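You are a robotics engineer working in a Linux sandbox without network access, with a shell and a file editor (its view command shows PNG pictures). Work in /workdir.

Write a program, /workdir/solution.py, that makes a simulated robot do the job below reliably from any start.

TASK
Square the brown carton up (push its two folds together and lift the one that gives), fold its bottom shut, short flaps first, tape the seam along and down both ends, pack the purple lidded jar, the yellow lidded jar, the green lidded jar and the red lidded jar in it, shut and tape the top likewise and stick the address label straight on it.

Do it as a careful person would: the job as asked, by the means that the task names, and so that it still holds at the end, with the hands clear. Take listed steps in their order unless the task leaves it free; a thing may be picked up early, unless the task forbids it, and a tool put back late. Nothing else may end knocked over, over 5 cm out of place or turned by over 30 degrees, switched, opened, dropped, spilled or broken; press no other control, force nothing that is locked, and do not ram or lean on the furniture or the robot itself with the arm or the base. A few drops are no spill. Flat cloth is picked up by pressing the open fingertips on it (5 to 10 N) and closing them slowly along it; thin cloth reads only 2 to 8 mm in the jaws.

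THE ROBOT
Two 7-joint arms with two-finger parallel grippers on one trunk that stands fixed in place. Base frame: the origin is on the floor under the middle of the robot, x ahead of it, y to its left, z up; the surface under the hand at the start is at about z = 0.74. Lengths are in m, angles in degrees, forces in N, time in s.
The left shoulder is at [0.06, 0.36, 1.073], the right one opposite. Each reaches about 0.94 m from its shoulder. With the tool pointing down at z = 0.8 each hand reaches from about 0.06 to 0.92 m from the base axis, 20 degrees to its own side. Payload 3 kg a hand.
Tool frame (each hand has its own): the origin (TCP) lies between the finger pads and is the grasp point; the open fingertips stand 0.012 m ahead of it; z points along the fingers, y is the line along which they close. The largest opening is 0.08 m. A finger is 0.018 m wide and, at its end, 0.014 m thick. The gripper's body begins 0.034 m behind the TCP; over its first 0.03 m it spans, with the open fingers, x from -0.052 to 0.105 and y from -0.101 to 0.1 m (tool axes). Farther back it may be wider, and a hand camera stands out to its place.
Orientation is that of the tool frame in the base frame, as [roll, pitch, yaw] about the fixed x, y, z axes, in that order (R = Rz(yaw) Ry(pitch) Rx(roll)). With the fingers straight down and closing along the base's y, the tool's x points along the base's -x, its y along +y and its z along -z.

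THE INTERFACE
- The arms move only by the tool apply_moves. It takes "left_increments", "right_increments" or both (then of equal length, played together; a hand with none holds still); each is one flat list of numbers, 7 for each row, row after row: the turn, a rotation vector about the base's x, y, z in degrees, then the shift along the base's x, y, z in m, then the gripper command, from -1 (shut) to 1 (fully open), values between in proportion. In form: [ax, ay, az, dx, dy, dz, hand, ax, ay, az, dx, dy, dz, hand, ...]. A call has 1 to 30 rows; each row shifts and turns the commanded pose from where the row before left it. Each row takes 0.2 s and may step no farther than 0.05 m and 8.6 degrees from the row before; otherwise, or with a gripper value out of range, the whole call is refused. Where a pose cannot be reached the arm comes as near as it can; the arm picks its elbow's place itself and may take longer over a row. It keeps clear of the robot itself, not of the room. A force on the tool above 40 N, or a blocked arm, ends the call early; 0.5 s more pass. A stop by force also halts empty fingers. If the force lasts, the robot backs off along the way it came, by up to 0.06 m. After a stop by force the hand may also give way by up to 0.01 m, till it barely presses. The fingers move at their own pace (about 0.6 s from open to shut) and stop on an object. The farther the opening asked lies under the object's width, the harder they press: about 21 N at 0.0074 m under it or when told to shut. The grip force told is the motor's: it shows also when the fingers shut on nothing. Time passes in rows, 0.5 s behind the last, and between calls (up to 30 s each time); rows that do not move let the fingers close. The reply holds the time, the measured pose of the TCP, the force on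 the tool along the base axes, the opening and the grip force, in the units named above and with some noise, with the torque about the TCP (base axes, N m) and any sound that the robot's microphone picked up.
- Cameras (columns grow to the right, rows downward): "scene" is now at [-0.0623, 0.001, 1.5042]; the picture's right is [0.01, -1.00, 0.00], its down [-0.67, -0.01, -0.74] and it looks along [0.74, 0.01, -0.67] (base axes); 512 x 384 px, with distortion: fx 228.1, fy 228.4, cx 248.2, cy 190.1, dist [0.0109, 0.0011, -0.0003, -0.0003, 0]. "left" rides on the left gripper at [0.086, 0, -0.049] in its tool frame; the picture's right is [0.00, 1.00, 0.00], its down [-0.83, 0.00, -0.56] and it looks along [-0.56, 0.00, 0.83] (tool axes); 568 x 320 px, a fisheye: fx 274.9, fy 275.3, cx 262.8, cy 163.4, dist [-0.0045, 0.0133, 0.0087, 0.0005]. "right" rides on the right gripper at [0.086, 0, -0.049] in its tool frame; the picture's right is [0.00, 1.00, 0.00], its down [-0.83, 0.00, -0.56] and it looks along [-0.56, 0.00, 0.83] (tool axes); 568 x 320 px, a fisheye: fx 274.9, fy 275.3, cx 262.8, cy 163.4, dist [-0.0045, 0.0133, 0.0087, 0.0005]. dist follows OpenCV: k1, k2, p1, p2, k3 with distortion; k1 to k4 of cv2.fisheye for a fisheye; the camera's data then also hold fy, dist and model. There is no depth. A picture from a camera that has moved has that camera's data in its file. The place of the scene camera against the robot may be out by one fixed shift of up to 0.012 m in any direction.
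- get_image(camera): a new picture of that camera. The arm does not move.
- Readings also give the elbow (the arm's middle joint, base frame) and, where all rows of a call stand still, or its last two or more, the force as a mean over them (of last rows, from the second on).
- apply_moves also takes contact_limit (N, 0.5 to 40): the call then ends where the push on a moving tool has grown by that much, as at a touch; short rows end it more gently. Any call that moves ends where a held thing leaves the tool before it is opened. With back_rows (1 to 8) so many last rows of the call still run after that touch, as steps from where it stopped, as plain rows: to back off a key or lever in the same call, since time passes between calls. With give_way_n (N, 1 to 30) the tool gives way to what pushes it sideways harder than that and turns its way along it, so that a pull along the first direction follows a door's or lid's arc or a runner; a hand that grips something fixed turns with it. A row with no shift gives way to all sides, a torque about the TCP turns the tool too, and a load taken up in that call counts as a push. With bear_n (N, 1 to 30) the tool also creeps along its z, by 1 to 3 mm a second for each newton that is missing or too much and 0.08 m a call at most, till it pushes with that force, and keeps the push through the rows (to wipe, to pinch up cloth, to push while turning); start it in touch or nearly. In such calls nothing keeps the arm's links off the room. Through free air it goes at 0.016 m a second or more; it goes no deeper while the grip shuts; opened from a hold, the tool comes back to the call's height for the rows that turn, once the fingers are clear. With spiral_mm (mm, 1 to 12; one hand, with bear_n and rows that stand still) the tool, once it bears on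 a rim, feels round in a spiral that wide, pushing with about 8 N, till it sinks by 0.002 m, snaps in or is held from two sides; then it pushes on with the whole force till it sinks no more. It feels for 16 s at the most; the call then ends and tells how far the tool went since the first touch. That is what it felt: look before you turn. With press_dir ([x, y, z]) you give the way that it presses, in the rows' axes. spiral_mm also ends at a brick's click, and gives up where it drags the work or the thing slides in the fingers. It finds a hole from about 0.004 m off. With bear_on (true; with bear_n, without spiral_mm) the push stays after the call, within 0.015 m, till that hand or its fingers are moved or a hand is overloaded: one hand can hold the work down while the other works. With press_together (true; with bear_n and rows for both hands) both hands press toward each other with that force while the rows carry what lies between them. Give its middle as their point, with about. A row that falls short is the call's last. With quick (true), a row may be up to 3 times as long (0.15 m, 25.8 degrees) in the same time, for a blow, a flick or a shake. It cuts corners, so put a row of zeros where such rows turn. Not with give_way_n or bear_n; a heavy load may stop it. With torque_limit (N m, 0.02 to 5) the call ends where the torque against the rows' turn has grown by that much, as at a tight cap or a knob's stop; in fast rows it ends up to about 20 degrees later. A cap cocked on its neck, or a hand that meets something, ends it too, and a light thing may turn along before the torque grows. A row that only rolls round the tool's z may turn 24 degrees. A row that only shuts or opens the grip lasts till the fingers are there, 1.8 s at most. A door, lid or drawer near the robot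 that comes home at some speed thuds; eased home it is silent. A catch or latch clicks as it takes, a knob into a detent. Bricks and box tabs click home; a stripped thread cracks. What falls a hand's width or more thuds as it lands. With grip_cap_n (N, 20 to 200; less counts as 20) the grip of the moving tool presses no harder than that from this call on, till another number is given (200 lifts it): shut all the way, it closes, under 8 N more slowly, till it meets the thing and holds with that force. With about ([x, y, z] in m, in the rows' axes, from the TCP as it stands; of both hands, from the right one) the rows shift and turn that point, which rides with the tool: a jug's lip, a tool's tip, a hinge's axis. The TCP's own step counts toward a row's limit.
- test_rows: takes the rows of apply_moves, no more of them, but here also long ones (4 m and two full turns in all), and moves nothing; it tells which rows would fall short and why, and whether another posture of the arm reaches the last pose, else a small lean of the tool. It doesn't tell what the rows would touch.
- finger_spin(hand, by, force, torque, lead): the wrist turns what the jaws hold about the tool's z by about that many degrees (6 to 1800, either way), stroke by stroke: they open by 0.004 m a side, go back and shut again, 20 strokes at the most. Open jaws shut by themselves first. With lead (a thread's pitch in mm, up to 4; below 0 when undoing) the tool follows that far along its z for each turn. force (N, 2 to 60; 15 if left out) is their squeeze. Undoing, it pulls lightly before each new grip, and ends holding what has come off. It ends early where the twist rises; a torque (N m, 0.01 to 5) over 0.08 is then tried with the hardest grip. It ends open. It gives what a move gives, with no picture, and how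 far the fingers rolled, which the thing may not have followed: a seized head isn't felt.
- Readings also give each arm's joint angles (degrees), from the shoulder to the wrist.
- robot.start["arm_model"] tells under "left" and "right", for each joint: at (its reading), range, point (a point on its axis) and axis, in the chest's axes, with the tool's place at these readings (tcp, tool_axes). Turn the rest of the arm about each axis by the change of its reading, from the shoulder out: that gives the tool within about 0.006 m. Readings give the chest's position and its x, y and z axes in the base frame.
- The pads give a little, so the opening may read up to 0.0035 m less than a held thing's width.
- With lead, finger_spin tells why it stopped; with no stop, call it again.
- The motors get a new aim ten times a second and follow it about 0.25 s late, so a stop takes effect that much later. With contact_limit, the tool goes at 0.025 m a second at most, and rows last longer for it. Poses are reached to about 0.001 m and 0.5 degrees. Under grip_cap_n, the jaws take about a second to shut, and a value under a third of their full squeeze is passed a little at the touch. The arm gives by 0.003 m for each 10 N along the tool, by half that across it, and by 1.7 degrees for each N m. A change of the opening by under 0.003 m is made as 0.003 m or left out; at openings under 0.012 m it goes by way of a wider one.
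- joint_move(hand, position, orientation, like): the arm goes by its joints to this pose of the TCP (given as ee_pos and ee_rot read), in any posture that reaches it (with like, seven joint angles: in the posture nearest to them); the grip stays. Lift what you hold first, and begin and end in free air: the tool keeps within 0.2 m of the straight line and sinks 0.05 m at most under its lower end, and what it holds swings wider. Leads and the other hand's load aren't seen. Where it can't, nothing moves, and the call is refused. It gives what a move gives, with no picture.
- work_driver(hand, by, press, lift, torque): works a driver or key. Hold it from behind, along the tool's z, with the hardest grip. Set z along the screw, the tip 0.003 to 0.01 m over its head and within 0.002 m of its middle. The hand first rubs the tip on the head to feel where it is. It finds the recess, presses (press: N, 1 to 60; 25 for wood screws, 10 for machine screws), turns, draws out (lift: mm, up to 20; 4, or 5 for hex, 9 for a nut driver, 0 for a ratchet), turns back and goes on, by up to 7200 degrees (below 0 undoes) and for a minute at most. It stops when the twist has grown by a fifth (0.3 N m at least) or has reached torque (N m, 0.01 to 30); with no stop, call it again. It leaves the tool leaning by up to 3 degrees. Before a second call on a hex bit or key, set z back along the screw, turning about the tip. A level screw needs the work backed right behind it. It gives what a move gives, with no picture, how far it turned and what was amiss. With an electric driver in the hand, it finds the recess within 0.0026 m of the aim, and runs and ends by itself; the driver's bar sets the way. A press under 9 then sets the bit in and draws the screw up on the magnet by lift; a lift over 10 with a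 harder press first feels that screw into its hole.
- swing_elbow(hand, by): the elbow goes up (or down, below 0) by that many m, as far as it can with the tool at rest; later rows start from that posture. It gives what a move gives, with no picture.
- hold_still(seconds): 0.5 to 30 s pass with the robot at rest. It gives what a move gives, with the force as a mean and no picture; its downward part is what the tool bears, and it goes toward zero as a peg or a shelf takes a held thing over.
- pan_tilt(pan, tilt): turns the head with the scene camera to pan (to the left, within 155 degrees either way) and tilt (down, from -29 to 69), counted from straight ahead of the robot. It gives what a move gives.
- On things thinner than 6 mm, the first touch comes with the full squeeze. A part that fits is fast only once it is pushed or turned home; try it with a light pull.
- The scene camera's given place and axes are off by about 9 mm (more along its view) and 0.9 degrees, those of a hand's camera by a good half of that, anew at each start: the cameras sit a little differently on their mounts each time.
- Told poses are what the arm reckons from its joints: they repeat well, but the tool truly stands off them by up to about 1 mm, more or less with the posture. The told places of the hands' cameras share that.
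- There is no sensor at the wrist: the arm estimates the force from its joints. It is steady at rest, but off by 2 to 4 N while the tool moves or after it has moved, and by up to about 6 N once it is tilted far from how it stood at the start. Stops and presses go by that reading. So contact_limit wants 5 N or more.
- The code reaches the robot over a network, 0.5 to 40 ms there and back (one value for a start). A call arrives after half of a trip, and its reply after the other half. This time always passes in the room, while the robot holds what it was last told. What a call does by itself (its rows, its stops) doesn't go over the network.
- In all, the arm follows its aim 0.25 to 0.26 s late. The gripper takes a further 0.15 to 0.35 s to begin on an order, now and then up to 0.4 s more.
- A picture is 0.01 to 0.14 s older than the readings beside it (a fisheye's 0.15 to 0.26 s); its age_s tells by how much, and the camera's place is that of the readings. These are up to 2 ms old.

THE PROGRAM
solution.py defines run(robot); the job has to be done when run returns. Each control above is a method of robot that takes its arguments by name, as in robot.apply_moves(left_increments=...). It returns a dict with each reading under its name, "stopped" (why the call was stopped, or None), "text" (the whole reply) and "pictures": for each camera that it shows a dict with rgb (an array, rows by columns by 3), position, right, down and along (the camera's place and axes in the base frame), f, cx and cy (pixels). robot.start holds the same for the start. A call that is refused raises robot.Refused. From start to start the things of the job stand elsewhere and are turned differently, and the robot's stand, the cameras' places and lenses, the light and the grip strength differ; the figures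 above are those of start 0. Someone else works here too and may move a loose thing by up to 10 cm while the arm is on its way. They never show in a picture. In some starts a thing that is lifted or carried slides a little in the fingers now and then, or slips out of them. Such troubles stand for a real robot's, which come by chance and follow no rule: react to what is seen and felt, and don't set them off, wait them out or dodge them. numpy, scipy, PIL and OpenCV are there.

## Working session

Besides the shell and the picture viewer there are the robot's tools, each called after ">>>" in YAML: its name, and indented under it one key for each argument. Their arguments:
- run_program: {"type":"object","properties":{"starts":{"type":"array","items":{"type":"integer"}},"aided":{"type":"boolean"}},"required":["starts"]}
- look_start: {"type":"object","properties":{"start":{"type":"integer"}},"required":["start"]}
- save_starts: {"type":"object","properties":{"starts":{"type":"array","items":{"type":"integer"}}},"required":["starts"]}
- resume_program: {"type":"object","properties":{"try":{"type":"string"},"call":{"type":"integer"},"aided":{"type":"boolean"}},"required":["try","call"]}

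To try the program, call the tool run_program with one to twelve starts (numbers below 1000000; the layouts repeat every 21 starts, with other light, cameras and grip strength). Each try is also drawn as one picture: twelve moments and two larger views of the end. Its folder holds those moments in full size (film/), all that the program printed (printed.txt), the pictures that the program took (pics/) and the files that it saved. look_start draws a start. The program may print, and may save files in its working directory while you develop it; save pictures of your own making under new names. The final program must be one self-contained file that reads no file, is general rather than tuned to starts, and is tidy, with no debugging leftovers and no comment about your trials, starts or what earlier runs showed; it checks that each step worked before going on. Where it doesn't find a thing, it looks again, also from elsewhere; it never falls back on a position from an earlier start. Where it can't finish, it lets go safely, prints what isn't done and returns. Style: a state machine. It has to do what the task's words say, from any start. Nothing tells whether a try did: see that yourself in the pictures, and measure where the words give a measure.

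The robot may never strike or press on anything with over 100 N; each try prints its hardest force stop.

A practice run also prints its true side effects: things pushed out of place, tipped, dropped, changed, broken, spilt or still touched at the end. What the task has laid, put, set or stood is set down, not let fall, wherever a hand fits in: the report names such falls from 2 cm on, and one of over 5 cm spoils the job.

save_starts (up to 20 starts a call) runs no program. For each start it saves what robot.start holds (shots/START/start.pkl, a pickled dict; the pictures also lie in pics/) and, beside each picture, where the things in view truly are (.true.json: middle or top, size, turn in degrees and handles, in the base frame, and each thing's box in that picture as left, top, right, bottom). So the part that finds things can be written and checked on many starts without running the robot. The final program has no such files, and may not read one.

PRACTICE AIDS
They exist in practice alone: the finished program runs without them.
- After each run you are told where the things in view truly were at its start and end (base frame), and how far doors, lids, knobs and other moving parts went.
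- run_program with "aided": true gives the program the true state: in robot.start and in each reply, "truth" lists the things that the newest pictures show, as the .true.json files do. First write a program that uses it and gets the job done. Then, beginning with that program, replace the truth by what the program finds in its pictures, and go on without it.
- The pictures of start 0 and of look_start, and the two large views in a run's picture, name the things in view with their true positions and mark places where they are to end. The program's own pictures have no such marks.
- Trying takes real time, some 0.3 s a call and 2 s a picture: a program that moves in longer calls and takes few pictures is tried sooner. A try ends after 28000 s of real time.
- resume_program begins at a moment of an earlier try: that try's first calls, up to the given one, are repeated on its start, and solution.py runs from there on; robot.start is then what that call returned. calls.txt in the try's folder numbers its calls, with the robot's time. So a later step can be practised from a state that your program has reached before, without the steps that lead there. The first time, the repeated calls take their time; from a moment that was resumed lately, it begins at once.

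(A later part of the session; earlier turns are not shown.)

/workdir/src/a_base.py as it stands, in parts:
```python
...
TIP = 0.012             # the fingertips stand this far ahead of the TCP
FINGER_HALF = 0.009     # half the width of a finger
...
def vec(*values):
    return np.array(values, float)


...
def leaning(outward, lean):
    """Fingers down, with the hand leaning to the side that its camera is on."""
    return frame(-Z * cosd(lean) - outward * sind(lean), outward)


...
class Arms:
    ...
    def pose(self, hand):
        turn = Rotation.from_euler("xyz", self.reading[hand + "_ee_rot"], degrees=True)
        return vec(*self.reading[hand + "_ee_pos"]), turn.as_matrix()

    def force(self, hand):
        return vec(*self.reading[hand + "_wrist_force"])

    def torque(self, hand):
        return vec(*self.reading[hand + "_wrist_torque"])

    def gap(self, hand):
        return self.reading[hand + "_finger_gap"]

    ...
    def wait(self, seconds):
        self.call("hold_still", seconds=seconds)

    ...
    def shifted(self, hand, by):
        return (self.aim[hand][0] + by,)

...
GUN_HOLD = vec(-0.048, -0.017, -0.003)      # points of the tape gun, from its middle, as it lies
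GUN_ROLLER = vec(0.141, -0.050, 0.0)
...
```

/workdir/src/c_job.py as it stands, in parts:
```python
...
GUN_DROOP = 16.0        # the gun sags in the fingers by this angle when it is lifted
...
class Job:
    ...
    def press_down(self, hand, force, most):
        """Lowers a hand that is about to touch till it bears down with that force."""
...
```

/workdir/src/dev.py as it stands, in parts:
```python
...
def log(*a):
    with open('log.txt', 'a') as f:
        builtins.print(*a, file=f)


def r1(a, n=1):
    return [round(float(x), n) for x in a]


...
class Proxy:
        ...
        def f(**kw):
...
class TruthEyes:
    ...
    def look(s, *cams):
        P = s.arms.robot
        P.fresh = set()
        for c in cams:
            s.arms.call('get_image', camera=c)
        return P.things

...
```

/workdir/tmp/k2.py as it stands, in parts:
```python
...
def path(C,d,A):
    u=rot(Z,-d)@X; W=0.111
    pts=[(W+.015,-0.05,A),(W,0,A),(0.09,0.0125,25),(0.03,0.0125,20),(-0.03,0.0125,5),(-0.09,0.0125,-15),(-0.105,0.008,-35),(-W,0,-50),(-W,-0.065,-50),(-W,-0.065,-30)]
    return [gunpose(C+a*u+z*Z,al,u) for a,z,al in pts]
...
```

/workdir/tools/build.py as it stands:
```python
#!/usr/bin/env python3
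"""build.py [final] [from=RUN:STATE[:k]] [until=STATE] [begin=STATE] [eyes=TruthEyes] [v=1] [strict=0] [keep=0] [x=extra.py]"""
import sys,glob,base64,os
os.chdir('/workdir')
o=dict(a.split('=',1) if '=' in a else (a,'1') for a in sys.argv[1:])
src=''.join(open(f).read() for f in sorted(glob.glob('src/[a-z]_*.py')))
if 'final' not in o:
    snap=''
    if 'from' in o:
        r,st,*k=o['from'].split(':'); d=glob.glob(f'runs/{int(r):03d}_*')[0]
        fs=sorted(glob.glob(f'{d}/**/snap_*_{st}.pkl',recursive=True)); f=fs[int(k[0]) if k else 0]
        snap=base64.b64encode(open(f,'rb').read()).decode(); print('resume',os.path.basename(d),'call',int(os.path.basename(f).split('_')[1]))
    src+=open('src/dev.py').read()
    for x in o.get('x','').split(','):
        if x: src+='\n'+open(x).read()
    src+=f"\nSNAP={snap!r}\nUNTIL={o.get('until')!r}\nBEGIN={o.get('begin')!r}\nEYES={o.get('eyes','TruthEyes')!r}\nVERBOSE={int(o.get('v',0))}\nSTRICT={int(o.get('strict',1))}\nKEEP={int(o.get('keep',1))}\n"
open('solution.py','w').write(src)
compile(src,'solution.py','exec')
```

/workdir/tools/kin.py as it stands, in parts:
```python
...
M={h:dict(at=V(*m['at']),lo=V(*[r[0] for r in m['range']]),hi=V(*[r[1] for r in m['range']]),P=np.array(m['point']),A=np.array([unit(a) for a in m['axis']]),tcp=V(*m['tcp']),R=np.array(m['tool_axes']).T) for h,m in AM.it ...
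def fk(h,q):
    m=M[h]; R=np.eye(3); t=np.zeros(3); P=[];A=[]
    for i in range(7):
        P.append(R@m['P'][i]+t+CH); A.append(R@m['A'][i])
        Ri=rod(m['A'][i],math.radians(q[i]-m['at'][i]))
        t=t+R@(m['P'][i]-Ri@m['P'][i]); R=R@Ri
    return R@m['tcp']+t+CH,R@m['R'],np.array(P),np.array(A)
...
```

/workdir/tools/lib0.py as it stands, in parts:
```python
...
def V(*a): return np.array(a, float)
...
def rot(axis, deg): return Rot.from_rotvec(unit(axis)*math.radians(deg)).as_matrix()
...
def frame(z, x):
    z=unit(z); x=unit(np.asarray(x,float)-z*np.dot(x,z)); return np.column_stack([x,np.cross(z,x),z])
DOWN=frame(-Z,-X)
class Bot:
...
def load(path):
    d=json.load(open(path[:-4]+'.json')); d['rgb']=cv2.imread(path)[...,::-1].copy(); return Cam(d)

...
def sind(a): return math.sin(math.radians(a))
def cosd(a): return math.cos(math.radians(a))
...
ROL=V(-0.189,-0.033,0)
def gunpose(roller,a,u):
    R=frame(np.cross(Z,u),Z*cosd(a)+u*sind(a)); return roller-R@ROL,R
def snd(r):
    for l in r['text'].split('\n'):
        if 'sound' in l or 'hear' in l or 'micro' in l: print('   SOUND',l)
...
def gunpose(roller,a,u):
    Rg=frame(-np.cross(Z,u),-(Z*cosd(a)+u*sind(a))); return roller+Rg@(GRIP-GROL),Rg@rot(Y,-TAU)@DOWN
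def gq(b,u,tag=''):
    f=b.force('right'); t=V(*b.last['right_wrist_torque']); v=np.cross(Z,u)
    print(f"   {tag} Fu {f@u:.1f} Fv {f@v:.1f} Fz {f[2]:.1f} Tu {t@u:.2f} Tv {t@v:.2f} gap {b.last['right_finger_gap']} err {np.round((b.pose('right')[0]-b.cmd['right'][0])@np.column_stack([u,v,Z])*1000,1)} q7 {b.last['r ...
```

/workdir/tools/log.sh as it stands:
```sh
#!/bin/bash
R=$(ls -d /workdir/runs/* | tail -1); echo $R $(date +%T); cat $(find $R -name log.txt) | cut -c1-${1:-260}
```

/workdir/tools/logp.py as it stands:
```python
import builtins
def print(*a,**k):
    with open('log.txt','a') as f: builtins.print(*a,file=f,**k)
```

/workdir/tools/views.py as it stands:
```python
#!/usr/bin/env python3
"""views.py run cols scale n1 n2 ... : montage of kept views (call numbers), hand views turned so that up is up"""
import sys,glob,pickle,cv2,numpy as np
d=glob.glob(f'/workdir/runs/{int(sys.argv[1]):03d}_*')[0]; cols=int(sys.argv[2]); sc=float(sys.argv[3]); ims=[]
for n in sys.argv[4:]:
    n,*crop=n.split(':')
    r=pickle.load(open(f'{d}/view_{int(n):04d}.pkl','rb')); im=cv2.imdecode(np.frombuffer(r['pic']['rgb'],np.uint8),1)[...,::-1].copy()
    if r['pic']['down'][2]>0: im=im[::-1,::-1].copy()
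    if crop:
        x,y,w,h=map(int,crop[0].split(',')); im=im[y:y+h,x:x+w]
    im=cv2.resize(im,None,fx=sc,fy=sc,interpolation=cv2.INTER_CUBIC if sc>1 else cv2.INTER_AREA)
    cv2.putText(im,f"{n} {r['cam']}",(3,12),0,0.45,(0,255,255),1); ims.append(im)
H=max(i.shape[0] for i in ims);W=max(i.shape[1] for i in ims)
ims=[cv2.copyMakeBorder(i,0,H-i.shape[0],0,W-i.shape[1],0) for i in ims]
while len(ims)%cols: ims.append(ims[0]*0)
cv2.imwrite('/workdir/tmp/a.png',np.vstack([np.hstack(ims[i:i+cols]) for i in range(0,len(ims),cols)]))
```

```bash
cd /workdir; python3 - <<'E'
import sys; sys.path.insert(0,'tools')
from kin import *
np.set_printoptions(precision=4,suppress=True,linewidth=200)
for h in ('right','left'):
    p,R,P,A=fk(h,[0]*7); print(p);print(R);print(np.hstack([P,A])); print(M[h]['lo'],M[h]['hi'])
E
grep -n "q\[" runs/032_*/log.txt | sed -n 1,40p | cut -c1-200; grep -n " q \[" runs/028_*/log.txt | cut -c1-200
```

```text
[-0.028  -0.36    1.9801]
[[ 1.      0.0001 -0.    ]
 [-0.0001  1.      0.    ]
 [ 0.     -0.      1.    ]]
[[ 0.06   -0.36    1.073   0.      0.      1.    ]
 [ 0.06   -0.36    1.073  -0.      1.      0.    ]
 [ 0.06   -0.36    1.389  -0.      0.      1.    ]
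 [ 0.1425 -0.36    1.389  -0.0001  1.      0.    ]
 [ 0.06   -0.36    1.773   0.      0.      1.    ]
 [ 0.06   -0.36    1.773  -0.      1.      0.    ]
 [-0.028  -0.36    1.8801 -0.      0.      1.    ]]
[-164.  -99. -164.    6. -164.  -33. -209.] [164.  99. 164. 174. 164. 179. 119.]
[-0.0281  0.3599  1.98  ]
[[ 1. -0. -0.]
 [ 0.  1. -0.]
 [ 0.  0.  1.]]
[[ 0.06    0.36    1.073   0.      0.     -1.    ]
 [ 0.06    0.36    1.073  -0.      1.      0.    ]
 [ 0.06    0.36    1.389   0.0001 -0.     -1.    ]
 [ 0.1425  0.36    1.389   0.      1.      0.    ]
 [ 0.0599  0.36    1.773   0.      0.     -1.    ]
 [ 0.0599  0.36    1.773  -0.0001  1.      0.    ]
 [-0.0281  0.36    1.88    0.      0.     -1.    ]]
[-164.  -99. -164.    6. -164.  -33. -209.] [164.  99. 164. 174. 164. 179. 119.]
148:201 t325 hover:287 |L [678,40,985] F[2.2,-0.2,-2.7] g80.1 q[42,23,-20,110,82,38,119] |R [607,-195,985] F[1.3,-0.4,-1.8] g80.1 q[-16,8,40,130,109,3,112] >> left hand out of reach, approached as far
2:     l [0.7096, -0.0041, 0.9284] [179.9, 39.3, 50.7] q [6, 58, 26, 58, 16, 80, -111] F [-0.4, 5.9, 16.1] T [0.23, 0.22, -0.12] 0.04
4:     l [0.7107, -0.0038, 0.9285] [179.9, 39.4, 50.7] q [6, 58, 26, 57, 16, 80, -111] F [1.2, 0.8, 6.6] T [0.14, 0.08, -0.02] 0.0399
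22:     r [0.4761, 0.1148, 1.056] [102.5, -36.6, 121.3] q [136, 84, -89, 128, 164, 31, 46] F [-2.0, -3.1, -8.3] T [0.93, -0.32, 0.17] 0.0221
```

```bash
cd /workdir; cat > tools/aik.py <<'E'
"""analytic IK (q7 as parameter) and path feasibility"""
import sys; sys.path.insert(0,'/workdir/tools')
import numpy as np
from lib0 import V,rot,frame,unit,cosd,sind,X,Y,Z,DOWN
LO=np.array([-164,-99,-164,6,-164,-33,-209.]);HI=np.array([164,99,164,174,164,179,119.])
def Rz(a):
    c,s=np.cos(a),np.sin(a); o=np.zeros_like(a); return np.stack([np.stack([c,-s,o],-1),np.stack([s,c,o],-1),np.stack([o,o,o+1],-1)],-2)
def Ry(a):
    c,s=np.cos(a),np.sin(a); o=np.zeros_like(a); return np.stack([np.stack([c,o,s],-1),np.stack([o,o+1,o],-1),np.stack([-s,o,c],-1)],-2)
T=lambda R:np.swapaxes(R,-1,-2)
mv=lambda R,v:np.einsum('...ij,...j->...i',R,v)
def aik(h,p,R,dq=1.0):
    sg=1 if h=='right' else -1
    S=V(0.06,-0.36*sg,1.073)
    q7=np.radians(np.arange(-209,119.01,dq))
    R6=R@Rz(-sg*q7)
    W=p-R[:,2]*0.2071+0.088*R6[:,:,0]
    d=S-W; L=np.linalg.norm(d,axis=1)
    a,b=np.hypot(.316,.0825),np.hypot(.384,.0825); al,be=np.arctan2(.0825,.316),np.arctan2(.0825,.384)
    c=(L*L-a*a-b*b)/(2*a*b); ok=np.abs(c)<=1
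    out=[]
    for s4 in (1,):
        q4=s4*np.arccos(np.clip(c,-1,1))+al+be
        # shoulder as seen from the wrist in link 4's frame
        e=V(.0825,0,-.384)+mv(Ry(-q4),V(-.0825,0,-.316))
        d6=mv(T(R6),d)
        r=np.hypot(d6[:,0],d6[:,2]); k=e[:,2]/r; ok2=ok&(np.abs(k)<=1)
        for s6 in (1,-1):
            q6=np.arctan2(-d6[:,0],d6[:,2])+s6*np.arccos(np.clip(k,-1,1))
            q6=(q6+np.radians(107))%(2*np.pi)-np.radians(107)
            d5=mv(Ry(q6),d6)
            z5=np.arctan2(e[:,1],e[:,0])-np.arctan2(d5[:,1],d5[:,0]); z5=(z5+np.pi)%(2*np.pi)-np.pi
            R3=R6@Ry(-q6)@Rz(-z5)@Ry(-q4)
            for s2 in (1,-1):
                q2=s2*np.arccos(np.clip(R3[:,2,2],-1,1))
                z1=np.arctan2(s2*R3[:,1,2],s2*R3[:,0,2]); z3=np.arctan2(s2*R3[:,2,1],-s2*R3[:,2,0])
                q=np.degrees(np.stack([sg*z1,q2,sg*z3,q4,sg*z5,q6,q7],1))
                el=S+mv(R3,V(.0825,0,.316))
                out.append(np.hstack([q,el])[ok2])
    q=np.vstack(out); m=np.minimum(q[:,:7]-LO,HI-q[:,:7]); m[:,3]=np.minimum(m[:,3],q[:,3]-28)
    m=m.min(1); k=m>0
    return q[k],m[k]
def path_margin(h,path,jump=22,dq=1.0,trace=False,elbow_min=0.85):
    """best min-margin along a continuous path"""
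    prev=None; hist=[]
    for p,R in path:
        q,m=aik(h,p,R,dq); k=(q[:,9]>elbow_min)&(q[:,7]>-0.1); q,m=q[k],m[k]
        if not len(q): return (-1,len(hist)) if trace else -1
        if prev is not None:
            D=np.abs(q[:,None,:7]-prev[0][None,:,:7]).max(2)
            s=np.where(D<jump,prev[1][None]-D*1e-3,-1); j=s.argmax(1); m=np.minimum(m,s.max(1))
            if m.max()<=0: return (-1,len(hist)) if trace else -1
        else: j=None
        prev=(q,m); hist.append((q,j))
    if not trace: return m.max()
    i=m.argmax(); best=m[i]; qs=[]
    for q,j in hist[::-1]:
        qs.append(q[i]); i=j[i] if j is not None else None
    return best,np.array(qs[::-1])
if __name__=='__main__':
    from kin import fk
    np.set_printoptions(precision=2,suppress=True,linewidth=200)
    for h in ('left','right'):
        q0=[20,40,30,100,60,50,30]; p,R,_,_=fk(h,q0); q,m=aik(h,p,R); print(q[np.abs(q[:,:7]-q0).max(1).argmin()],len(q))
E
python3 tools/aik.py
cat > tmp/k4.py <<'E'
import sys; sys.path.insert(0,'tools')
from aik import *
np.set_printoptions(precision=0,suppress=True,linewidth=200)
HOLD=V(-0.048,-0.017,-0.003);ROL=V(0.141,-0.05,0)
def tpath(C,d,A0=48,A1=-68,AC=-35,droop=16):
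    u=rot(Z,-d)@X; v=np.cross(Z,u)
    def at(uu,z,a):
        g=frame(-v,-(Z*cosd(a)+u*sind(a))); return C+uu*u+z*Z+g@(HOLD-ROL),g@rot(Y,-droop)@DOWN
    way=[(0.125,-0.05,A0),(0.105,-0.05,A0),(0.105,0.01,A0),(0.09,0.01,20),(0,0.01,0),(-0.095,0.01,-40),(-0.108,0,A1),(-0.108,-0.06,A1),(-0.11,-0.06,AC)]
    P=[]
    for a,b in zip(way,way[1:]):
        a,b=np.array(a),np.array(b); n=int(max(abs(b-a)[:2].max()/0.015,abs(b-a)[2]/4))+1
        P+=[at(*(a+(b-a)*i/n)) for i in range(n)]
    return P+[at(*way[-1])]
if __name__=='__main__':
  for y in (0.0,-0.08,-0.14):
    for z in (0.9133,0.8446):
        print(y,z,[(d,round(path_margin('right',tpath(V(0.65,y,z),d),dq=2.0))) for d in (10,17,24,30,36,42,50,60,70,80,90,100,110)],flush=True)
E
time python3 tmp/k4.py
```

```text
[20.04 39.98 29.95 99.99 60.02 50.03 30.    0.29  0.23  1.27] 124
[ 20.    39.99  30.   100.    60.    50.    30.     0.29  -0.23   1.27] 124
0.0 0.9133 [(10, -1), (17, -1), (24, -1), (30, -1), (36, -1), (42, 2), (50, 6), (60, 11), (70, 2), (80, -1), (90, -1), (100, -1), (110, -1)]
0.0 0.8446 [(10, -1), (17, -1), (24, -1), (30, -1), (36, -1), (42, -1), (50, -1), (60, 3), (70, -1), (80, -1), (90, -1), (100, -1), (110, -1)]
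-0.08 0.9133 [(10, -1), (17, -1), (24, -1), (30, -1), (36, -1), (42, -1), (50, 3), (60, 9), (70, 7), (80, -1), (90, -1), (100, -1), (110, -1)]
-0.08 0.8446 [(10, -1), (17, -1), (24, -1), (30, -1), (36, -1), (42, -1), (50, -1), (60, 6), (70, -1), (80, -1), (90, -1), (100, -1), (110, -1)]
-0.14 0.9133 [(10, -1), (17, -1), (24, -1), (30, -1), (36, -1), (42, -1), (50, 2), (60, 6), (70, 11), (80, 3), (90, -1), (100, -1), (110, -1)]
-0.14 0.8446 [(10, -1), (17, -1), (24, -1), (30, -1), (36, -1), (42, -1), (50, -1), (60, -1), (70, 2), (80, -1), (90, -1), (100, -1), (110, -1)]
real	0m6.875s
user	0m6.823s
sys	0m0.235s
```

```bash
cd /workdir; cat tools/mk.sh; grep -n "def gq" -A8 tools/lib0.py; grep -n "def snd" -A4 tools/lib0.py; cat > exp/e23.py <<'E'
def run(robot):
    b=Bot(robot); b.grip={'left':0.0,'right':-1}
    C=V(0.6595,-0.037,0.9133); u=rot(Z,-39)@X; v=np.cross(Z,u)
    W=0.0986+0.0125
    def gp(uu,zz,a): return gunpose(C+uu*u+zz*Z,a,u)
    def go(*p,step=0.004):
        r=b.go(right=[gp(*p),(None,None),(None,None),(None,None)],step=step); gq(b,u,p); snd(r); return 'heard' in r['text']
    b.go(right=gp(W+0.03,-0.05,45))
    A=22
    b.go(right=gp(W+0.03,-0.055,A)); go(W+0.004,-0.055,A)
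    for d in (0,-0.001,-0.002,-0.003,-0.004,-0.005,-0.006,-0.008,-0.010,-0.013):
        if go(W+d,-0.055,A,step=0.002): return
        if go(W+d,-0.025,A): return
        if go(W+0.004,-0.025,A): return
        b.go(right=gp(W+0.004,-0.055,A))
E
tools/mk.sh exp/e23.py
```

```text
#!/bin/bash
# mk.sh exp.py : builds solution.py from the lib and an experiment
cat tools/lib0.py tools/logp.py "$@" > solution.py
177:def gq(b,u,tag=''):
178-    f=b.force('right'); t=V(*b.last['right_wrist_torque']); v=np.cross(Z,u)
179-    print(f"   {tag} Fu {f@u:.1f} Fv {f@v:.1f} Fz {f[2]:.1f} Tu {t@u:.2f} Tv {t@v:.2f} gap {b.last['right_finger_gap']} err {np.round((b.pose('right')[0]-b.cmd['right'][0])@np.column_stack([u,v,Z])*1000,1)} q7 {b.last['right_joint angles'][6]}")
171:def snd(r):
172-    for l in r['text'].split('\n'):
173-        if 'sound' in l or 'hear' in l or 'micro' in l: print('   SOUND',l)
174-TAU=16; GRIP=V(-0.048,-0.017,-0.003); GROL=V(0.141,-0.050,0)
175-def gunpose(roller,a,u):
```

>>> resume_program:
  try: "027_start19"
  call: 175
  aided: true

```text
start 19: the program ran to its end; ended at 255 s after 21 calls; force stops 0; side effects: jam carton back bottom is still touched; jam carton front bottom is still touched; tape gun is still touched; picture: runs/041_start19/film.png
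truly, at the start (base frame, m): brown carton middle [0.75, 0.02, 0.742], turned -90.0 degrees; purple lidded jar middle [0.762, 0.29, 0.782], turned -98.0 degrees; brown carton inside top [0.705, 0.02, 0.813], turned -90.0 degrees; yellow lidded jar middle [0.762, 0.2, 0.782], turned -80.0 degrees; green lidded jar middle [0.848, 0.29, 0.782], turned -85.0 degrees; red lidded jar middle [0.848, 0.2, 0.782], turned -102.0 degrees; address label middle [0.859, -0.31, 0.815], turned -90.0 degrees; brown carton back bottom flap middle [0.664, -0.12, 0.751], turned to 0.0 degrees (shut 90.0, open 0.0); brown carton back wall middle [0.75, -0.12, 0.751], turned to 178.0 degrees (shut 90.0, open 0.0); brown carton front bottom flap middle [0.664, 0.02, 0.742], turned to 0.0 degrees (shut 90.0, open 0.0); brown carton left bottom flap middle [0.668, 0.045, 0.748], turned to 0.0 degrees (shut 90.0, open 0.0); parcel board middle [0.805, 0.245, 0.745], turned -90.0 degrees
truly, at the end (base frame, m): brown carton middle [0.613, -0.092, 0.861], turned -39.0 degrees; purple lidded jar middle [0.762, 0.29, 0.782], turned -98.0 degrees; brown carton inside top [0.658, -0.036, 0.906], turned -39.0 degrees; yellow lidded jar middle [0.762, 0.2, 0.782], turned -80.0 degrees; green lidded jar middle [0.848, 0.29, 0.782], turned -85.0 degrees; red lidded jar middle [0.848, 0.2, 0.782], turned -102.0 degrees; address label middle [0.859, -0.31, 0.815], turned -90.0 degrees; brown carton left bottom flap middle [0.611, 0.0, 0.908], turned to 90.0 degrees (shut 90.0, open 0.0); brown carton front bottom flap middle [0.635, -0.064, 0.912], turned to 90.3 degrees (shut 90.0, open 0.0); brown carton back bottom flap middle [0.684, -0.011, 0.912], turned to 90.3 degrees (shut 90.0, open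 0.0); brown carton left wall middle [0.584, 0.023, 0.861], turned to 88.0 degrees (shut 90.0, open 0.0); red tape gun middle [0.82, -0.17, 1.002], turned 141.0 degrees; brown carton back wall middle [0.707, 0.017, 0.861], turned to 92.0 degrees (shut 90.0, open 0.0); brown carton right bottom flap middle [0.708, -0.075, 0.908], turned to 90.0 degrees (shut 90.0, open 0.0); brown carton left top flap middle [0.584, 0.023, 0.779], turned to 0.0 degrees (shut 90.0, open 0.0); brown carton right wall middle [0.735, -0.098, 0.861], turned to 88.0 degrees (shut 90.0, open 0.0)
truly, parts that move: brown carton back bottom flap turns from 90 (shut) to 0 (open) degrees: 0 at the start, 0 to 90.3 on the way, 90.3 at the end; brown carton back wall turns from 90 (shut) to 0 (open) degrees: 178 at the start, 92 to 178 on the way, 92 at the end; brown carton front bottom flap turns from 90 (shut) to 0 (open) degrees: 0 at the start, 0 to 90.3 on the way, 90.3 at the end; brown carton left bottom flap turns from 90 (shut) to 0 (open) degrees: 0 at the start, 0 to 90 on the way, 90 at the end; brown carton left wall turns from 90 (shut) to 0 (open) degrees: 88 at the start, 88 to 88 on the way, 88 at the end; brown carton right bottom flap turns from 90 (shut) to 0 (open) degrees: 90 at the start, 90 to 90 on the way, 90 at the end; brown carton left top flap turns from 90 (shut) to 0 (open) degrees: 0 at the start, 0 to 0 on the way, 0 at the end; brown carton right wall turns from 90 (shut) to 0 (open) degrees: 88 at the start, 88 to 88 on the way, 88 at the end
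```

```bash
cd /workdir; tools/log.sh
```

```text
/workdir/runs/041_start19 23:14:23
   (0.1151, -0.055, 22) Fu -0.3 Fv -4.1 Fz -8.4 Tu 0.77 Tv 0.27 gap 0.0221 err [-0.  -0.5 -0.1] q7 78.1
   (0.11109999999999999, -0.055, 22) Fu 1.4 Fv -4.5 Fz -7.9 Tu 0.78 Tv 0.05 gap 0.0221 err [ 0.6 -0.5 -0.8] q7 77.2
   (0.11109999999999999, -0.025, 22) Fu 1.9 Fv -3.6 Fz -8.0 Tu 0.70 Tv -0.07 gap 0.0221 err [ 0.3 -0.7 -0.3] q7 80.5
   (0.1151, -0.025, 22) Fu -0.5 Fv -3.4 Fz -9.0 Tu 0.78 Tv 0.23 gap 0.0221 err [ 0.3 -0.4  0. ] q7 81.2
   (0.11009999999999999, -0.055, 22) Fu 1.2 Fv -4.6 Fz -9.3 Tu 0.89 Tv 0.14 gap 0.0221 err [ 1.2 -0.9  0.2] q7 77.1
   (0.11009999999999999, -0.025, 22) Fu 0.5 Fv -3.0 Fz -9.2 Tu 0.75 Tv 0.06 gap 0.0221 err [ 0.7 -0.6  0.3] q7 80.3
   (0.1151, -0.025, 22) Fu -0.6 Fv -3.3 Fz -8.2 Tu 0.54 Tv 0.27 gap 0.0221 err [-0.1 -0.3  0.4] q7 81.2
   (0.10909999999999999, -0.055, 22) Fu 2.4 Fv -4.1 Fz -8.8 Tu 0.98 Tv -0.18 gap 0.0221 err [ 1.1 -1.1  0.8] q7 76.6
   (0.10909999999999999, -0.025, 22) Fu 2.6 Fv -3.5 Fz -9.8 Tu 0.84 Tv -0.10 gap 0.0221 err [ 0.9 -1.   0.5] q7 79.9
   (0.1151, -0.025, 22) Fu 0.0 Fv -3.1 Fz -8.6 Tu 0.57 Tv 0.17 gap 0.0221 err [-0.1 -0.4  0.5] q7 81.2
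   (0.10809999999999999, -0.055, 22) Fu 4.3 Fv -3.7 Fz -9.4 Tu 0.80 Tv -0.27 gap 0.0221 err [ 1.1 -1.8  1.1] q7 76.0
   (0.10809999999999999, -0.025, 22) Fu 2.2 Fv -4.1 Fz -9.3 Tu 0.85 Tv -0.37 gap 0.0221 err [ 1.3 -1.4  1.7] q7 79.8
   (0.1151, -0.025, 22) Fu -0.5 Fv -3.9 Fz -8.7 Tu 0.71 Tv 0.10 gap 0.0221 err [ 0.1 -0.7  1.2] q7 81.2
   (0.10709999999999999, -0.055, 22) Fu 3.8 Fv -3.9 Fz -8.3 Tu 0.90 Tv -0.46 gap 0.0221 err [ 1.4 -1.8  1.5] q7 75.8
   (0.10709999999999999, -0.025, 22) Fu 4.0 Fv -4.5 Fz -9.3 Tu 0.73 Tv -0.41 gap 0.0221 err [ 1.5 -1.7  1.5] q7 79.3
   SOUND heard: rip
```

```bash
cd /workdir; ls runs/032_*/view_* | tr '\n' ' '; ls runs/038_*/view_* | tr '\n' ' '; grep -n "SEEN red" -B2 runs/032_*/log.txt | cut -c1-150; python3 tools/views.py 38 2 1.4 182 194 197 199
```

```text
runs/032_start0/view_0059.pkl runs/032_start0/view_0060.pkl runs/032_start0/view_0071.pkl runs/032_start0/view_0072.pkl runs/032_start0/view_0083.pkl runs/032_start0/view_0084.pkl runs/032_start0/view_0112.pkl runs/032_start0/view_0113.pkl runs/032_start0/view_0119.pkl runs/032_start0/view_0120.pkl runs/032_start0/view_0138.pkl runs/032_start0/view_0139.pkl runs/032_start0/view_0140.pkl runs/032_start0/view_0154.pkl runs/032_start0/view_0155.pkl runs/032_start0/view_0156.pkl runs/032_start0/view_0167.pkl runs/032_start0/view_0168.pkl runs/032_start0/view_0169.pkl runs/032_start0/view_0176.pkl runs/032_start0/view_0179.pkl runs/032_start0/view_0180.pkl runs/032_start0/view_0188.pkl runs/032_start0/view_0189.pkl runs/032_start0/view_0191.pkl runs/032_start0/view_0192.pkl runs/032_start0/view_0194.pkl runs/032_start0/view_0195.pkl runs/032_start0/view_0202.pkl runs/032_start0/view_0203.pkl runs/032_start0/view_0204.pkl runs/038_start0/view_0182.pkl runs/038_start0/view_0193.pkl runs/038_start0/view_0195.pkl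 runs/038_start0/view_0197.pkl runs/038_start0/view_0199.pkl runs/038_start0/view_0201.pkl runs/038_start0/view_0203.pkl runs/038_start0/view_0205.pkl runs/038_start0/view_0207.pkl runs/038_start0/view_0208.pkl runs/038_start0/view_0209.pkl 78-== take_gun (after call 118)
79-   stale ['red tape gun']
80:   SEEN red tape gun [0.762, -0.451, 0.769] 14.0 0
--
127-174 t281 return_gun:533 |R [721,-483,764] F[0.9,-0.5,0.0] g49.9
128-175 t284 return_gun:534 |R [602,-385,998] F[-1.1,0.7,2.0] g49.9
129:   SEEN red tape gun [0.761, -0.456, 0.769] 14.0 0Traceback (most recent call last):
  File "/workdir/tools/views.py", line 7, in <module>
    r=pickle.load(open(f'{d}/view_{int(n):04d}.pkl','rb')); im=cv2.imdecode(np.frombuffer(r['pic']['rgb'],np.uint8),1)[...,::-1].copy()
                  ~~~~^^^^^^^^^^^^^^^^^^^^^^^^^^^^^^^^^^^
FileNotFoundError: [Errno 2] No such file or directory: '/workdir/runs/038_start0/view_0194.pkl'
```

```bash
cd /workdir; python3 tools/views.py 38 2 1.4 182 193 195 203
```

```text
(no output)
```

View /workdir/tmp/a.png

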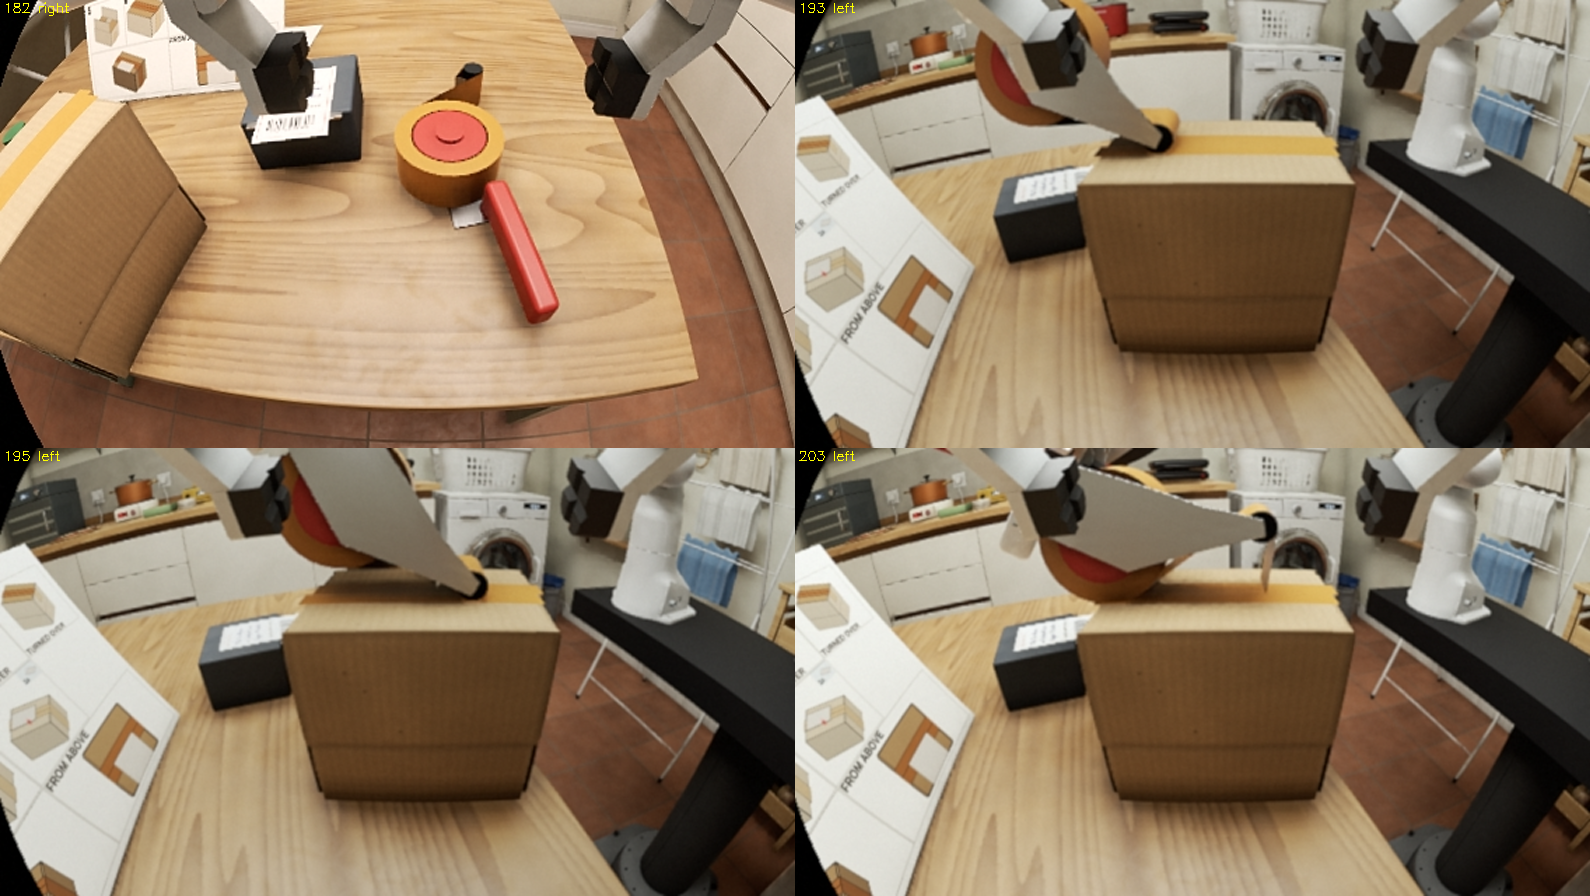

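```bash
cd /workdir; cat > tmp/k5.py <<'E'
import sys; sys.path.insert(0,'tools')
from aik import *
np.set_printoptions(precision=0,suppress=True,linewidth=200)
HOLD=V(-0.046,-0.017,-0.003);ROL=V(0.141,-0.05,0)
def mk(C,d,way,droop=16,turned=False):
    u=rot(Z,-d)@X; v=np.cross(Z,u)
    def at(uu,z,a):
        g=frame(-v,-(Z*cosd(a)+u*sind(a))); return C+uu*u+z*Z+g@(HOLD-ROL),g@rot(Y,-droop)@DOWN@(rot(Z,180) if turned else np.eye(3))
    P=[]
    for a,b in zip(way,way[1:]):
        a,b=np.array(a),np.array(b); n=int(max(abs(b-a)[:2].max()/0.012,abs(b-a)[2]/3))+1
        P+=[at(*(a+(b-a)*i/n)) for i in range(n)]
    return P+[at(*way[-1])]
far=lambda A:[(0.125,-0.05,A),(0.105,-0.05,A),(0.105,0.01,A),(0.09,0.01,15),(0.02,0.01,5)]
near=lambda A:[(0.02,0.01,5),(-0.05,0.01,-25),(-0.095,0.01,-45),(-0.108,0,A),(-0.108,-0.055,A),(-0.11,-0.055,-33)]
if __name__=='__main__':
  ds=list(range(0,131,10))
  for turned in (False,True):
    print('turned',turned,'        ',' '.join(f'{d:8d}' for d in ds))
    for y in (0.1,0.0,-0.08,-0.16):
      for z in (0.9133,0.8446):
        C=V(0.65,y,z)
        print(f'{y:6.2f} {z:.2f}      ',' '.join('%2.0f/%2.0f/%2.0f'%tuple(max(0,path_margin('right',mk(C,d,w,16,turned),dq=2.0)) for w in (far(54),near(-75),far(54)+near(-75)[1:])) for d in ds),flush=True)
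E
time python3 tmp/k5.py
```

```text
turned False                 0       10       20       30       40       50       60       70       80       90      100      110      120      130
  0.10 0.91        0/16/ 0  0/ 0/ 0  0/ 0/ 0  0/ 0/ 0  6/12/ 0 24/20/ 4 19/19/ 3 11/24/ 0  0/ 0/ 0  0/ 0/ 0  9/ 0/ 0 30/ 0/ 0 28/ 0/ 0 26/ 0/ 0
  0.10 0.84        0/20/ 0  0/ 1/ 0  0/ 0/ 0  0/ 0/ 0 12/ 6/ 0 14/10/ 0  8/ 9/ 0  3/14/ 0  0/ 0/ 0  0/ 0/ 0 12/ 0/ 0 33/ 0/ 0 30/ 0/ 0 29/ 0/ 0
  0.00 0.91        0/23/ 0  0/ 6/ 0  0/ 0/ 0  0/ 0/ 0  8/ 4/ 0 20/17/ 3 19/18/12 16/18/ 0  8/26/ 0  0/ 0/ 0  0/ 0/ 0 13/ 0/ 0 24/ 0/ 0 15/ 0/ 0
  0.00 0.84        0/25/ 0  0/11/ 0  0/ 0/ 0  0/ 0/ 0 12/ 0/ 0 21/ 6/ 0  9/ 8/ 7  6/ 8/ 0  0/18/ 0  0/ 0/ 0  0/ 0/ 0 17/ 0/ 0 26/ 0/ 0 19/ 0/ 0
 -0.08 0.91        0/18/ 0  0/16/ 0  0/ 0/ 0  0/ 0/ 0  6/ 0/ 0 16/ 9/ 2 24/18/ 5 17/17/ 4 15/20/ 0  4/30/ 0  0/14/ 0  0/ 0/ 0 17/ 0/ 0 16/ 0/ 0
 -0.08 0.84        0/19/ 0  0/20/ 0  0/ 2/ 0  0/ 0/ 0 12/ 0/ 0 22/ 3/ 0 15/ 7/ 1  7/ 6/ 0  4/10/ 0  0/22/ 0  0/ 0/ 0  3/ 0/ 0 20/ 0/ 0 19/ 0/ 0
 -0.16 0.91        0/ 3/ 0  0/15/ 0  0/ 9/ 0  0/ 0/ 0  4/ 0/ 0 12/ 2/ 0 22/14/ 3 21/18/12 17/17/ 1 13/22/ 0  1/34/ 0  0/21/ 0  5/ 0/ 0 13/ 0/ 0
 -0.16 0.84        0/ 7/ 0  0/16/ 0  0/14/ 0  0/ 0/ 0  8/ 0/ 0 18/ 0/ 0 24/ 5/ 0 11/ 7/ 7  6/ 6/ 0  2/13/ 0  0/27/ 0  0/ 8/ 0  9/ 0/ 0 16/ 0/ 0
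turned True                 0       10       20       30       40       50       60       70       80       90      100      110      120      130
  0.10 0.91        0/ 0/ 0  0/ 0/ 0  0/ 0/ 0  0/ 0/ 0 38/12/12 24/20/20 19/19/19 11/23/11  0/ 0/ 0  0/ 0/ 0  2/ 0/ 0  0/ 0/ 0 16/ 0/ 0  0/ 0/ 0
  0.10 0.84        0/ 0/ 0  0/ 0/ 0  0/ 0/ 0  0/ 0/ 0 31/ 6/ 6 14/10/10  8/ 9/ 8  3/12/ 3  0/ 0/ 0  0/ 0/ 0  5/ 0/ 0  0/ 0/ 0  9/ 0/ 0  0/ 0/ 0
  0.00 0.91        0/ 0/ 0  0/ 0/ 0  0/ 0/ 0 15/ 0/ 0 43/ 4/ 4 30/16/16 19/18/12 16/18/16  8/24/ 8  0/ 0/ 0  0/ 0/ 0  3/ 0/ 0  1/ 0/ 0  0/ 0/ 0
  0.00 0.84        0/ 0/ 0  0/ 0/ 0  0/ 0/ 0  0/ 0/ 0 35/ 0/ 0 21/ 6/ 6  9/ 8/ 7  6/ 8/ 6  0/13/ 0  0/ 0/ 0  0/ 0/ 0  7/ 0/ 0  0/ 0/ 0  0/ 0/ 0
 -0.08 0.91        0/ 2/ 0  0/ 0/ 0  0/ 0/ 0 15/ 0/ 0 42/ 0/ 0 37/ 9/ 9 24/18/18 17/17/17 15/19/14  4/25/ 4  0/14/ 0  0/ 0/ 0  1/ 0/ 0  6/ 0/ 0
 -0.08 0.84        0/ 6/ 0  0/ 0/ 0  0/ 0/ 0  0/ 0/ 0 36/ 0/ 0 30/ 3/ 3 15/ 7/ 7  7/ 6/ 6  4/ 9/ 4  0/14/ 0  0/ 0/ 0  3/ 0/ 0  4/ 0/ 0  2/ 0/ 0
 -0.16 0.91        0/ 2/ 0  0/ 0/ 0  0/ 0/ 0  3/ 0/ 0 38/ 0/ 0 47/ 2/ 2 32/14/14 21/18/12 17/17/16 13/20/12  1/26/ 1  0/21/ 0  5/ 0/ 0  0/ 0/ 0
 -0.16 0.84        0/ 4/ 0  0/ 0/ 0  0/ 0/ 0  0/ 0/ 0 30/ 0/ 0 41/ 0/ 0 24/ 5/ 5 11/ 7/ 7  6/ 6/ 5  2/10/ 2  0/16/ 0  0/ 8/ 0  9/ 0/ 0  2/ 0/ 0
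real	0m58.410s
user	0m57.586s
sys	0m0.834s
```

```bash
cd /workdir
python3 - <<'E'
import pickle,re
d=pickle.load(open('/workdir/shots/5/start.pkl','rb')); print(d.keys()); print(d['text'][:1500])
E
cat > exp/tl.py <<'E'
F0=[np.zeros(3),0.0,0.0]
def gq(self,tag):
    a=self.arms; c=self.carton; f=a.force('right')-F0[0]; t=a.torque('right')
    e=(a.pose('right')[0]-a.aim['right'][0])*1000
    log(f"      {tag} Fu {f@c.u:.1f} Fv {f@c.v:.1f} Fz {f[2]:.1f} Tv {t@c.v-F0[1]:.2f} gap {a.gap('right')*1000:.1f} err {e@c.u:.1f} {e[2]:.1f} q{r1(a.reading['right_joint angles'],None)} {' '.join(a.sounds)}")
    h=list(a.sounds); a.sounds.clear(); return ' '.join(h)
SLID=[0.0]
def rat(self,u,z,a,th=0,yaw=0,v=0):
    c=self.carton
    gun = rot(Z,yaw) @ frame(-c.v, -(Z * cosd(a) + c.u * sind(a)))
    return c.at(u/1000, v/1000, z/1000) + gun @ (GUN_HOLD - GUN_ROLLER - SLID[0]*X), gun @ rot(Y, -GUN_DROOP) @ DOWN @ rot(Z,th)
def roll(self,u,z,a,th=0,step=0.005,turn=3,yaw=0,v=0,idle=3):
    self.arms.go(right=[rat(self,u,z,a,th,yaw,v)]+[()]*idle, step=step, turn=turn); return gq(self,(u,z,a,th))
def zero(self):
    self.arms.wait(1.5); F0[0]=self.arms.force('right'); F0[1]=self.arms.torque('right')@self.carton.v; F0[2]=self.arms.torque('right')[2]
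def gunpose(self,*cams):
    T=self.eyes.look(*cams); g=T.get('red tape gun'); p,R=self.arms.pose('right')
    G=R@(rot(Y, -GUN_DROOP) @ DOWN).T
    log('      GUN off (gun axes, mm)',r1(G.T@(vec(*g['centre'])-(p-G@GUN_HOLD))*1000),g['yaw'],g['tilt'], 'fresh' if 'red tape gun' in self.arms.robot.fresh else 'stale')
def rehold(self):
    arms,carton=self.arms,self.carton
    tool = leaning(carton.v, 40)
    rim = carton.at(0.02, 0.055, 0) - tool @ vec(FINGER_HALF, 0, TIP)
    arms.go(left=arms.shifted("left", 0.02 * Z), step=0.01)
    arms.go(left=[arms.shifted("left", 0.06 * Z), (carton.at(-0.08, 0.12, 0.1), rot(Z, -45) @ arms.aim["left"][1]),
                  (rim + 0.05 * Z + 0.04 * carton.v, tool), (rim + 0.008 * Z,)])
    self.press_down("left", 22, 0.035)
E
cat > exp/t5.py <<'E'
def tape(self):
    arms, carton, at = self.arms, self.carton, self.roller_at
    arms.go(right=(vec(0.65, -0.32, 1.12), at(0, 0, 25)[1]))
    A=12
    arms.go(right=[at(0.131, 0.04, A), at(0.123, -0.055, A)], step=0.03)
    roll(self,116,-55,A); zero(self); gunpose(self,'scene')
    roll(self,108,-55,A)
    for th in (5,10,14,18,21,24,27):
        if 'rip' in roll(self,108,-55,A,th): break
    roll(self,108,-30,A,th+3)
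    roll(self,108,-4,A,th+5)
    roll(self,108,6,A,th/2)
    roll(self,108,20,A,0); gunpose(self,'scene')
    roll(self,90,26,A,0)
    return 'top'
Job.tape=tape
E
tools/build.py from=32:tape until=top x=exp/tl.py,exp/t5.py
```

```text
dict_keys(['stopped', 'text', 'time', 'left_ee_pos', 'left_ee_rot', 'left_wrist_force', 'left_wrist_torque', 'left_finger_gap', 'left_gripper_force', 'left_joint angles', 'left_elbow', 'right_ee_pos', 'right_ee_rot', 'right_wrist_force', 'right_wrist_torque', 'right_finger_gap', 'right_gripper_force', 'right_joint angles', 'right_elbow', 'chest position', 'chest axes', 'head pan, tilt', 'pictures', 'arm_model'])
time: 0.0
left_ee_pos: [0.4229, 0.2991, 1.0275]
left_ee_rot: [-180.0, 0.0, -180.0]
left_wrist_force: [0.0, 0.0, 0.0]
left_wrist_torque: [0.0, 0.0, 0.0]
left_finger_gap: 0.08
left_gripper_force: 0.0
left_joint angles: [4.9, -29.1, 4.6, 154.3, 2.7, 54.7, 7.3]
left_elbow: [-0.0218, 0.3612, 1.3889]
right_ee_pos: [0.5908, -0.2079, 1.0044]
right_ee_rot: [180.0, 0.0, -180.0]
right_wrist_force: [0.0, 0.0, 0.0]
right_wrist_torque: [0.0, 0.0, 0.0]
right_finger_gap: 0.08
right_gripper_force: 0.0
right_joint angles: [10.4, 5.0, 5.7, 122.6, -0.6, 52.4, 16.4]
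right_elbow: [0.166, -0.332, 1.3811]
chest position: [-0.0001, 0.0, 1.073]
chest axes: [[1.0, 0.0, 0.0], [0.0, 1.0, 0.0], [0.0, 0.0, 1.0]]
head pan, tilt: [4.8, 42.6]
resume 032_start0 call 124
```

>>> resume_program:
  try: "032_start0"
  call: 124
  aided: true

```text
start 0: the program ran to its end; ended at 240 s after 19 calls; force stops 0; side effects: jam carton back bottom is still touched; jam carton front bottom is still touched; tape gun is still touched; picture: runs/042_start0/film.png
truly, at the start (base frame, m): brown carton middle [0.713, 0.023, 0.742], turned -82.0 degrees; purple lidded jar middle [0.771, 0.291, 0.782], turned -103.0 degrees; brown carton inside top [0.669, 0.017, 0.813], turned -82.0 degrees; yellow lidded jar middle [0.763, 0.201, 0.782], turned -85.0 degrees; green lidded jar middle [0.857, 0.283, 0.782], turned -90.0 degrees; red lidded jar middle [0.849, 0.193, 0.782], turned -107.0 degrees; address label middle [0.826, -0.281, 0.815], turned -85.0 degrees; brown carton back bottom flap middle [0.646, -0.127, 0.751], turned to 0.0 degrees (shut 90.0, open 0.0); brown carton back wall middle [0.732, -0.115, 0.751], turned to 178.0 degrees (shut 90.0, open 0.0); label feeder middle [0.852, -0.278, 0.777], turned -85.0 degrees; brown carton back top flap middle [0.817, -0.104, 0.751], turned to 0.0 degrees (shut 90.0, open 0.0); brown carton front bottom flap middle [0.627, 0.012, 0.742], turned to 0.0 degrees (shut 90.0, open 0.0); red tape gun middle [0.762, -0.451, 0.769], turned 14.0 degrees; brown carton left bottom flap middle [0.628, 0.037, 0.748], turned to 0.0 degrees (shut 90.0, open 0.0)
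truly, at the end (base frame, m): brown carton middle [0.63, -0.151, 0.861], turned -17.0 degrees; purple lidded jar middle [0.771, 0.291, 0.782], turned -103.0 degrees; brown carton inside top [0.651, -0.082, 0.906], turned -17.0 degrees; yellow lidded jar middle [0.763, 0.201, 0.782], turned -85.0 degrees; green lidded jar middle [0.857, 0.283, 0.782], turned -90.0 degrees; red lidded jar middle [0.849, 0.193, 0.782], turned -107.0 degrees; address label middle [0.826, -0.281, 0.815], turned -85.0 degrees; brown carton left bottom flap middle [0.594, -0.066, 0.908], turned to 90.0 degrees (shut 90.0, open 0.0); brown carton front bottom flap middle [0.64, -0.117, 0.912], turned to 90.3 degrees (shut 90.0, open 0.0); brown carton back bottom flap middle [0.667, -0.049, 0.912], turned to 90.3 degrees (shut 90.0, open 0.0); brown carton left wall middle [0.561, -0.055, 0.861], turned to 87.5 degrees (shut 90.0, open 0.0); red tape gun middle [0.82, -0.135, 1.051], turned 141.0 degrees; brown carton back wall middle [0.677, -0.015, 0.861], turned to 92.5 degrees (shut 90.0, open 0.0); brown carton right bottom flap middle [0.712, -0.099, 0.908], turned to 90.0 degrees (shut 90.0, open 0.0); brown carton left top flap middle [0.561, -0.055, 0.779], turned to 0.0 degrees (shut 90.0, open 0.0); brown carton right wall middle [0.746, -0.111, 0.861], turned to 87.5 degrees (shut 90.0, open 0.0)
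truly, parts that move: brown carton back bottom flap turns from 90 (shut) to 0 (open) degrees: 0 at the start, 0 to 90.3 on the way, 90.3 at the end; brown carton back wall turns from 90 (shut) to 0 (open) degrees: 178 at the start, 92.5 to 178 on the way, 92.5 at the end; brown carton back top flap turns from 90 (shut) to 0 (open) degrees: 0 at the start, -0.4 to 0 on the way, -0.4 at the end; brown carton front bottom flap turns from 90 (shut) to 0 (open) degrees: 0 at the start, 0 to 90.3 on the way, 90.3 at the end; brown carton left bottom flap turns from 90 (shut) to 0 (open) degrees: 0 at the start, 0 to 90 on the way, 90 at the end; brown carton left wall turns from 90 (shut) to 0 (open) degrees: 87.5 at the start, 87.5 to 87.5 on the way, 87.5 at the end; brown carton left top flap turns from 90 (shut) to 0 (open) degrees: 0 at the start, 0 to 0 on the way, 0 at the end; brown carton front top flap turns from 90 (shut) to 0 (open) degrees: 1.7 at the start, 1.6 to 1.8 on the way, 1.8 at the end
```

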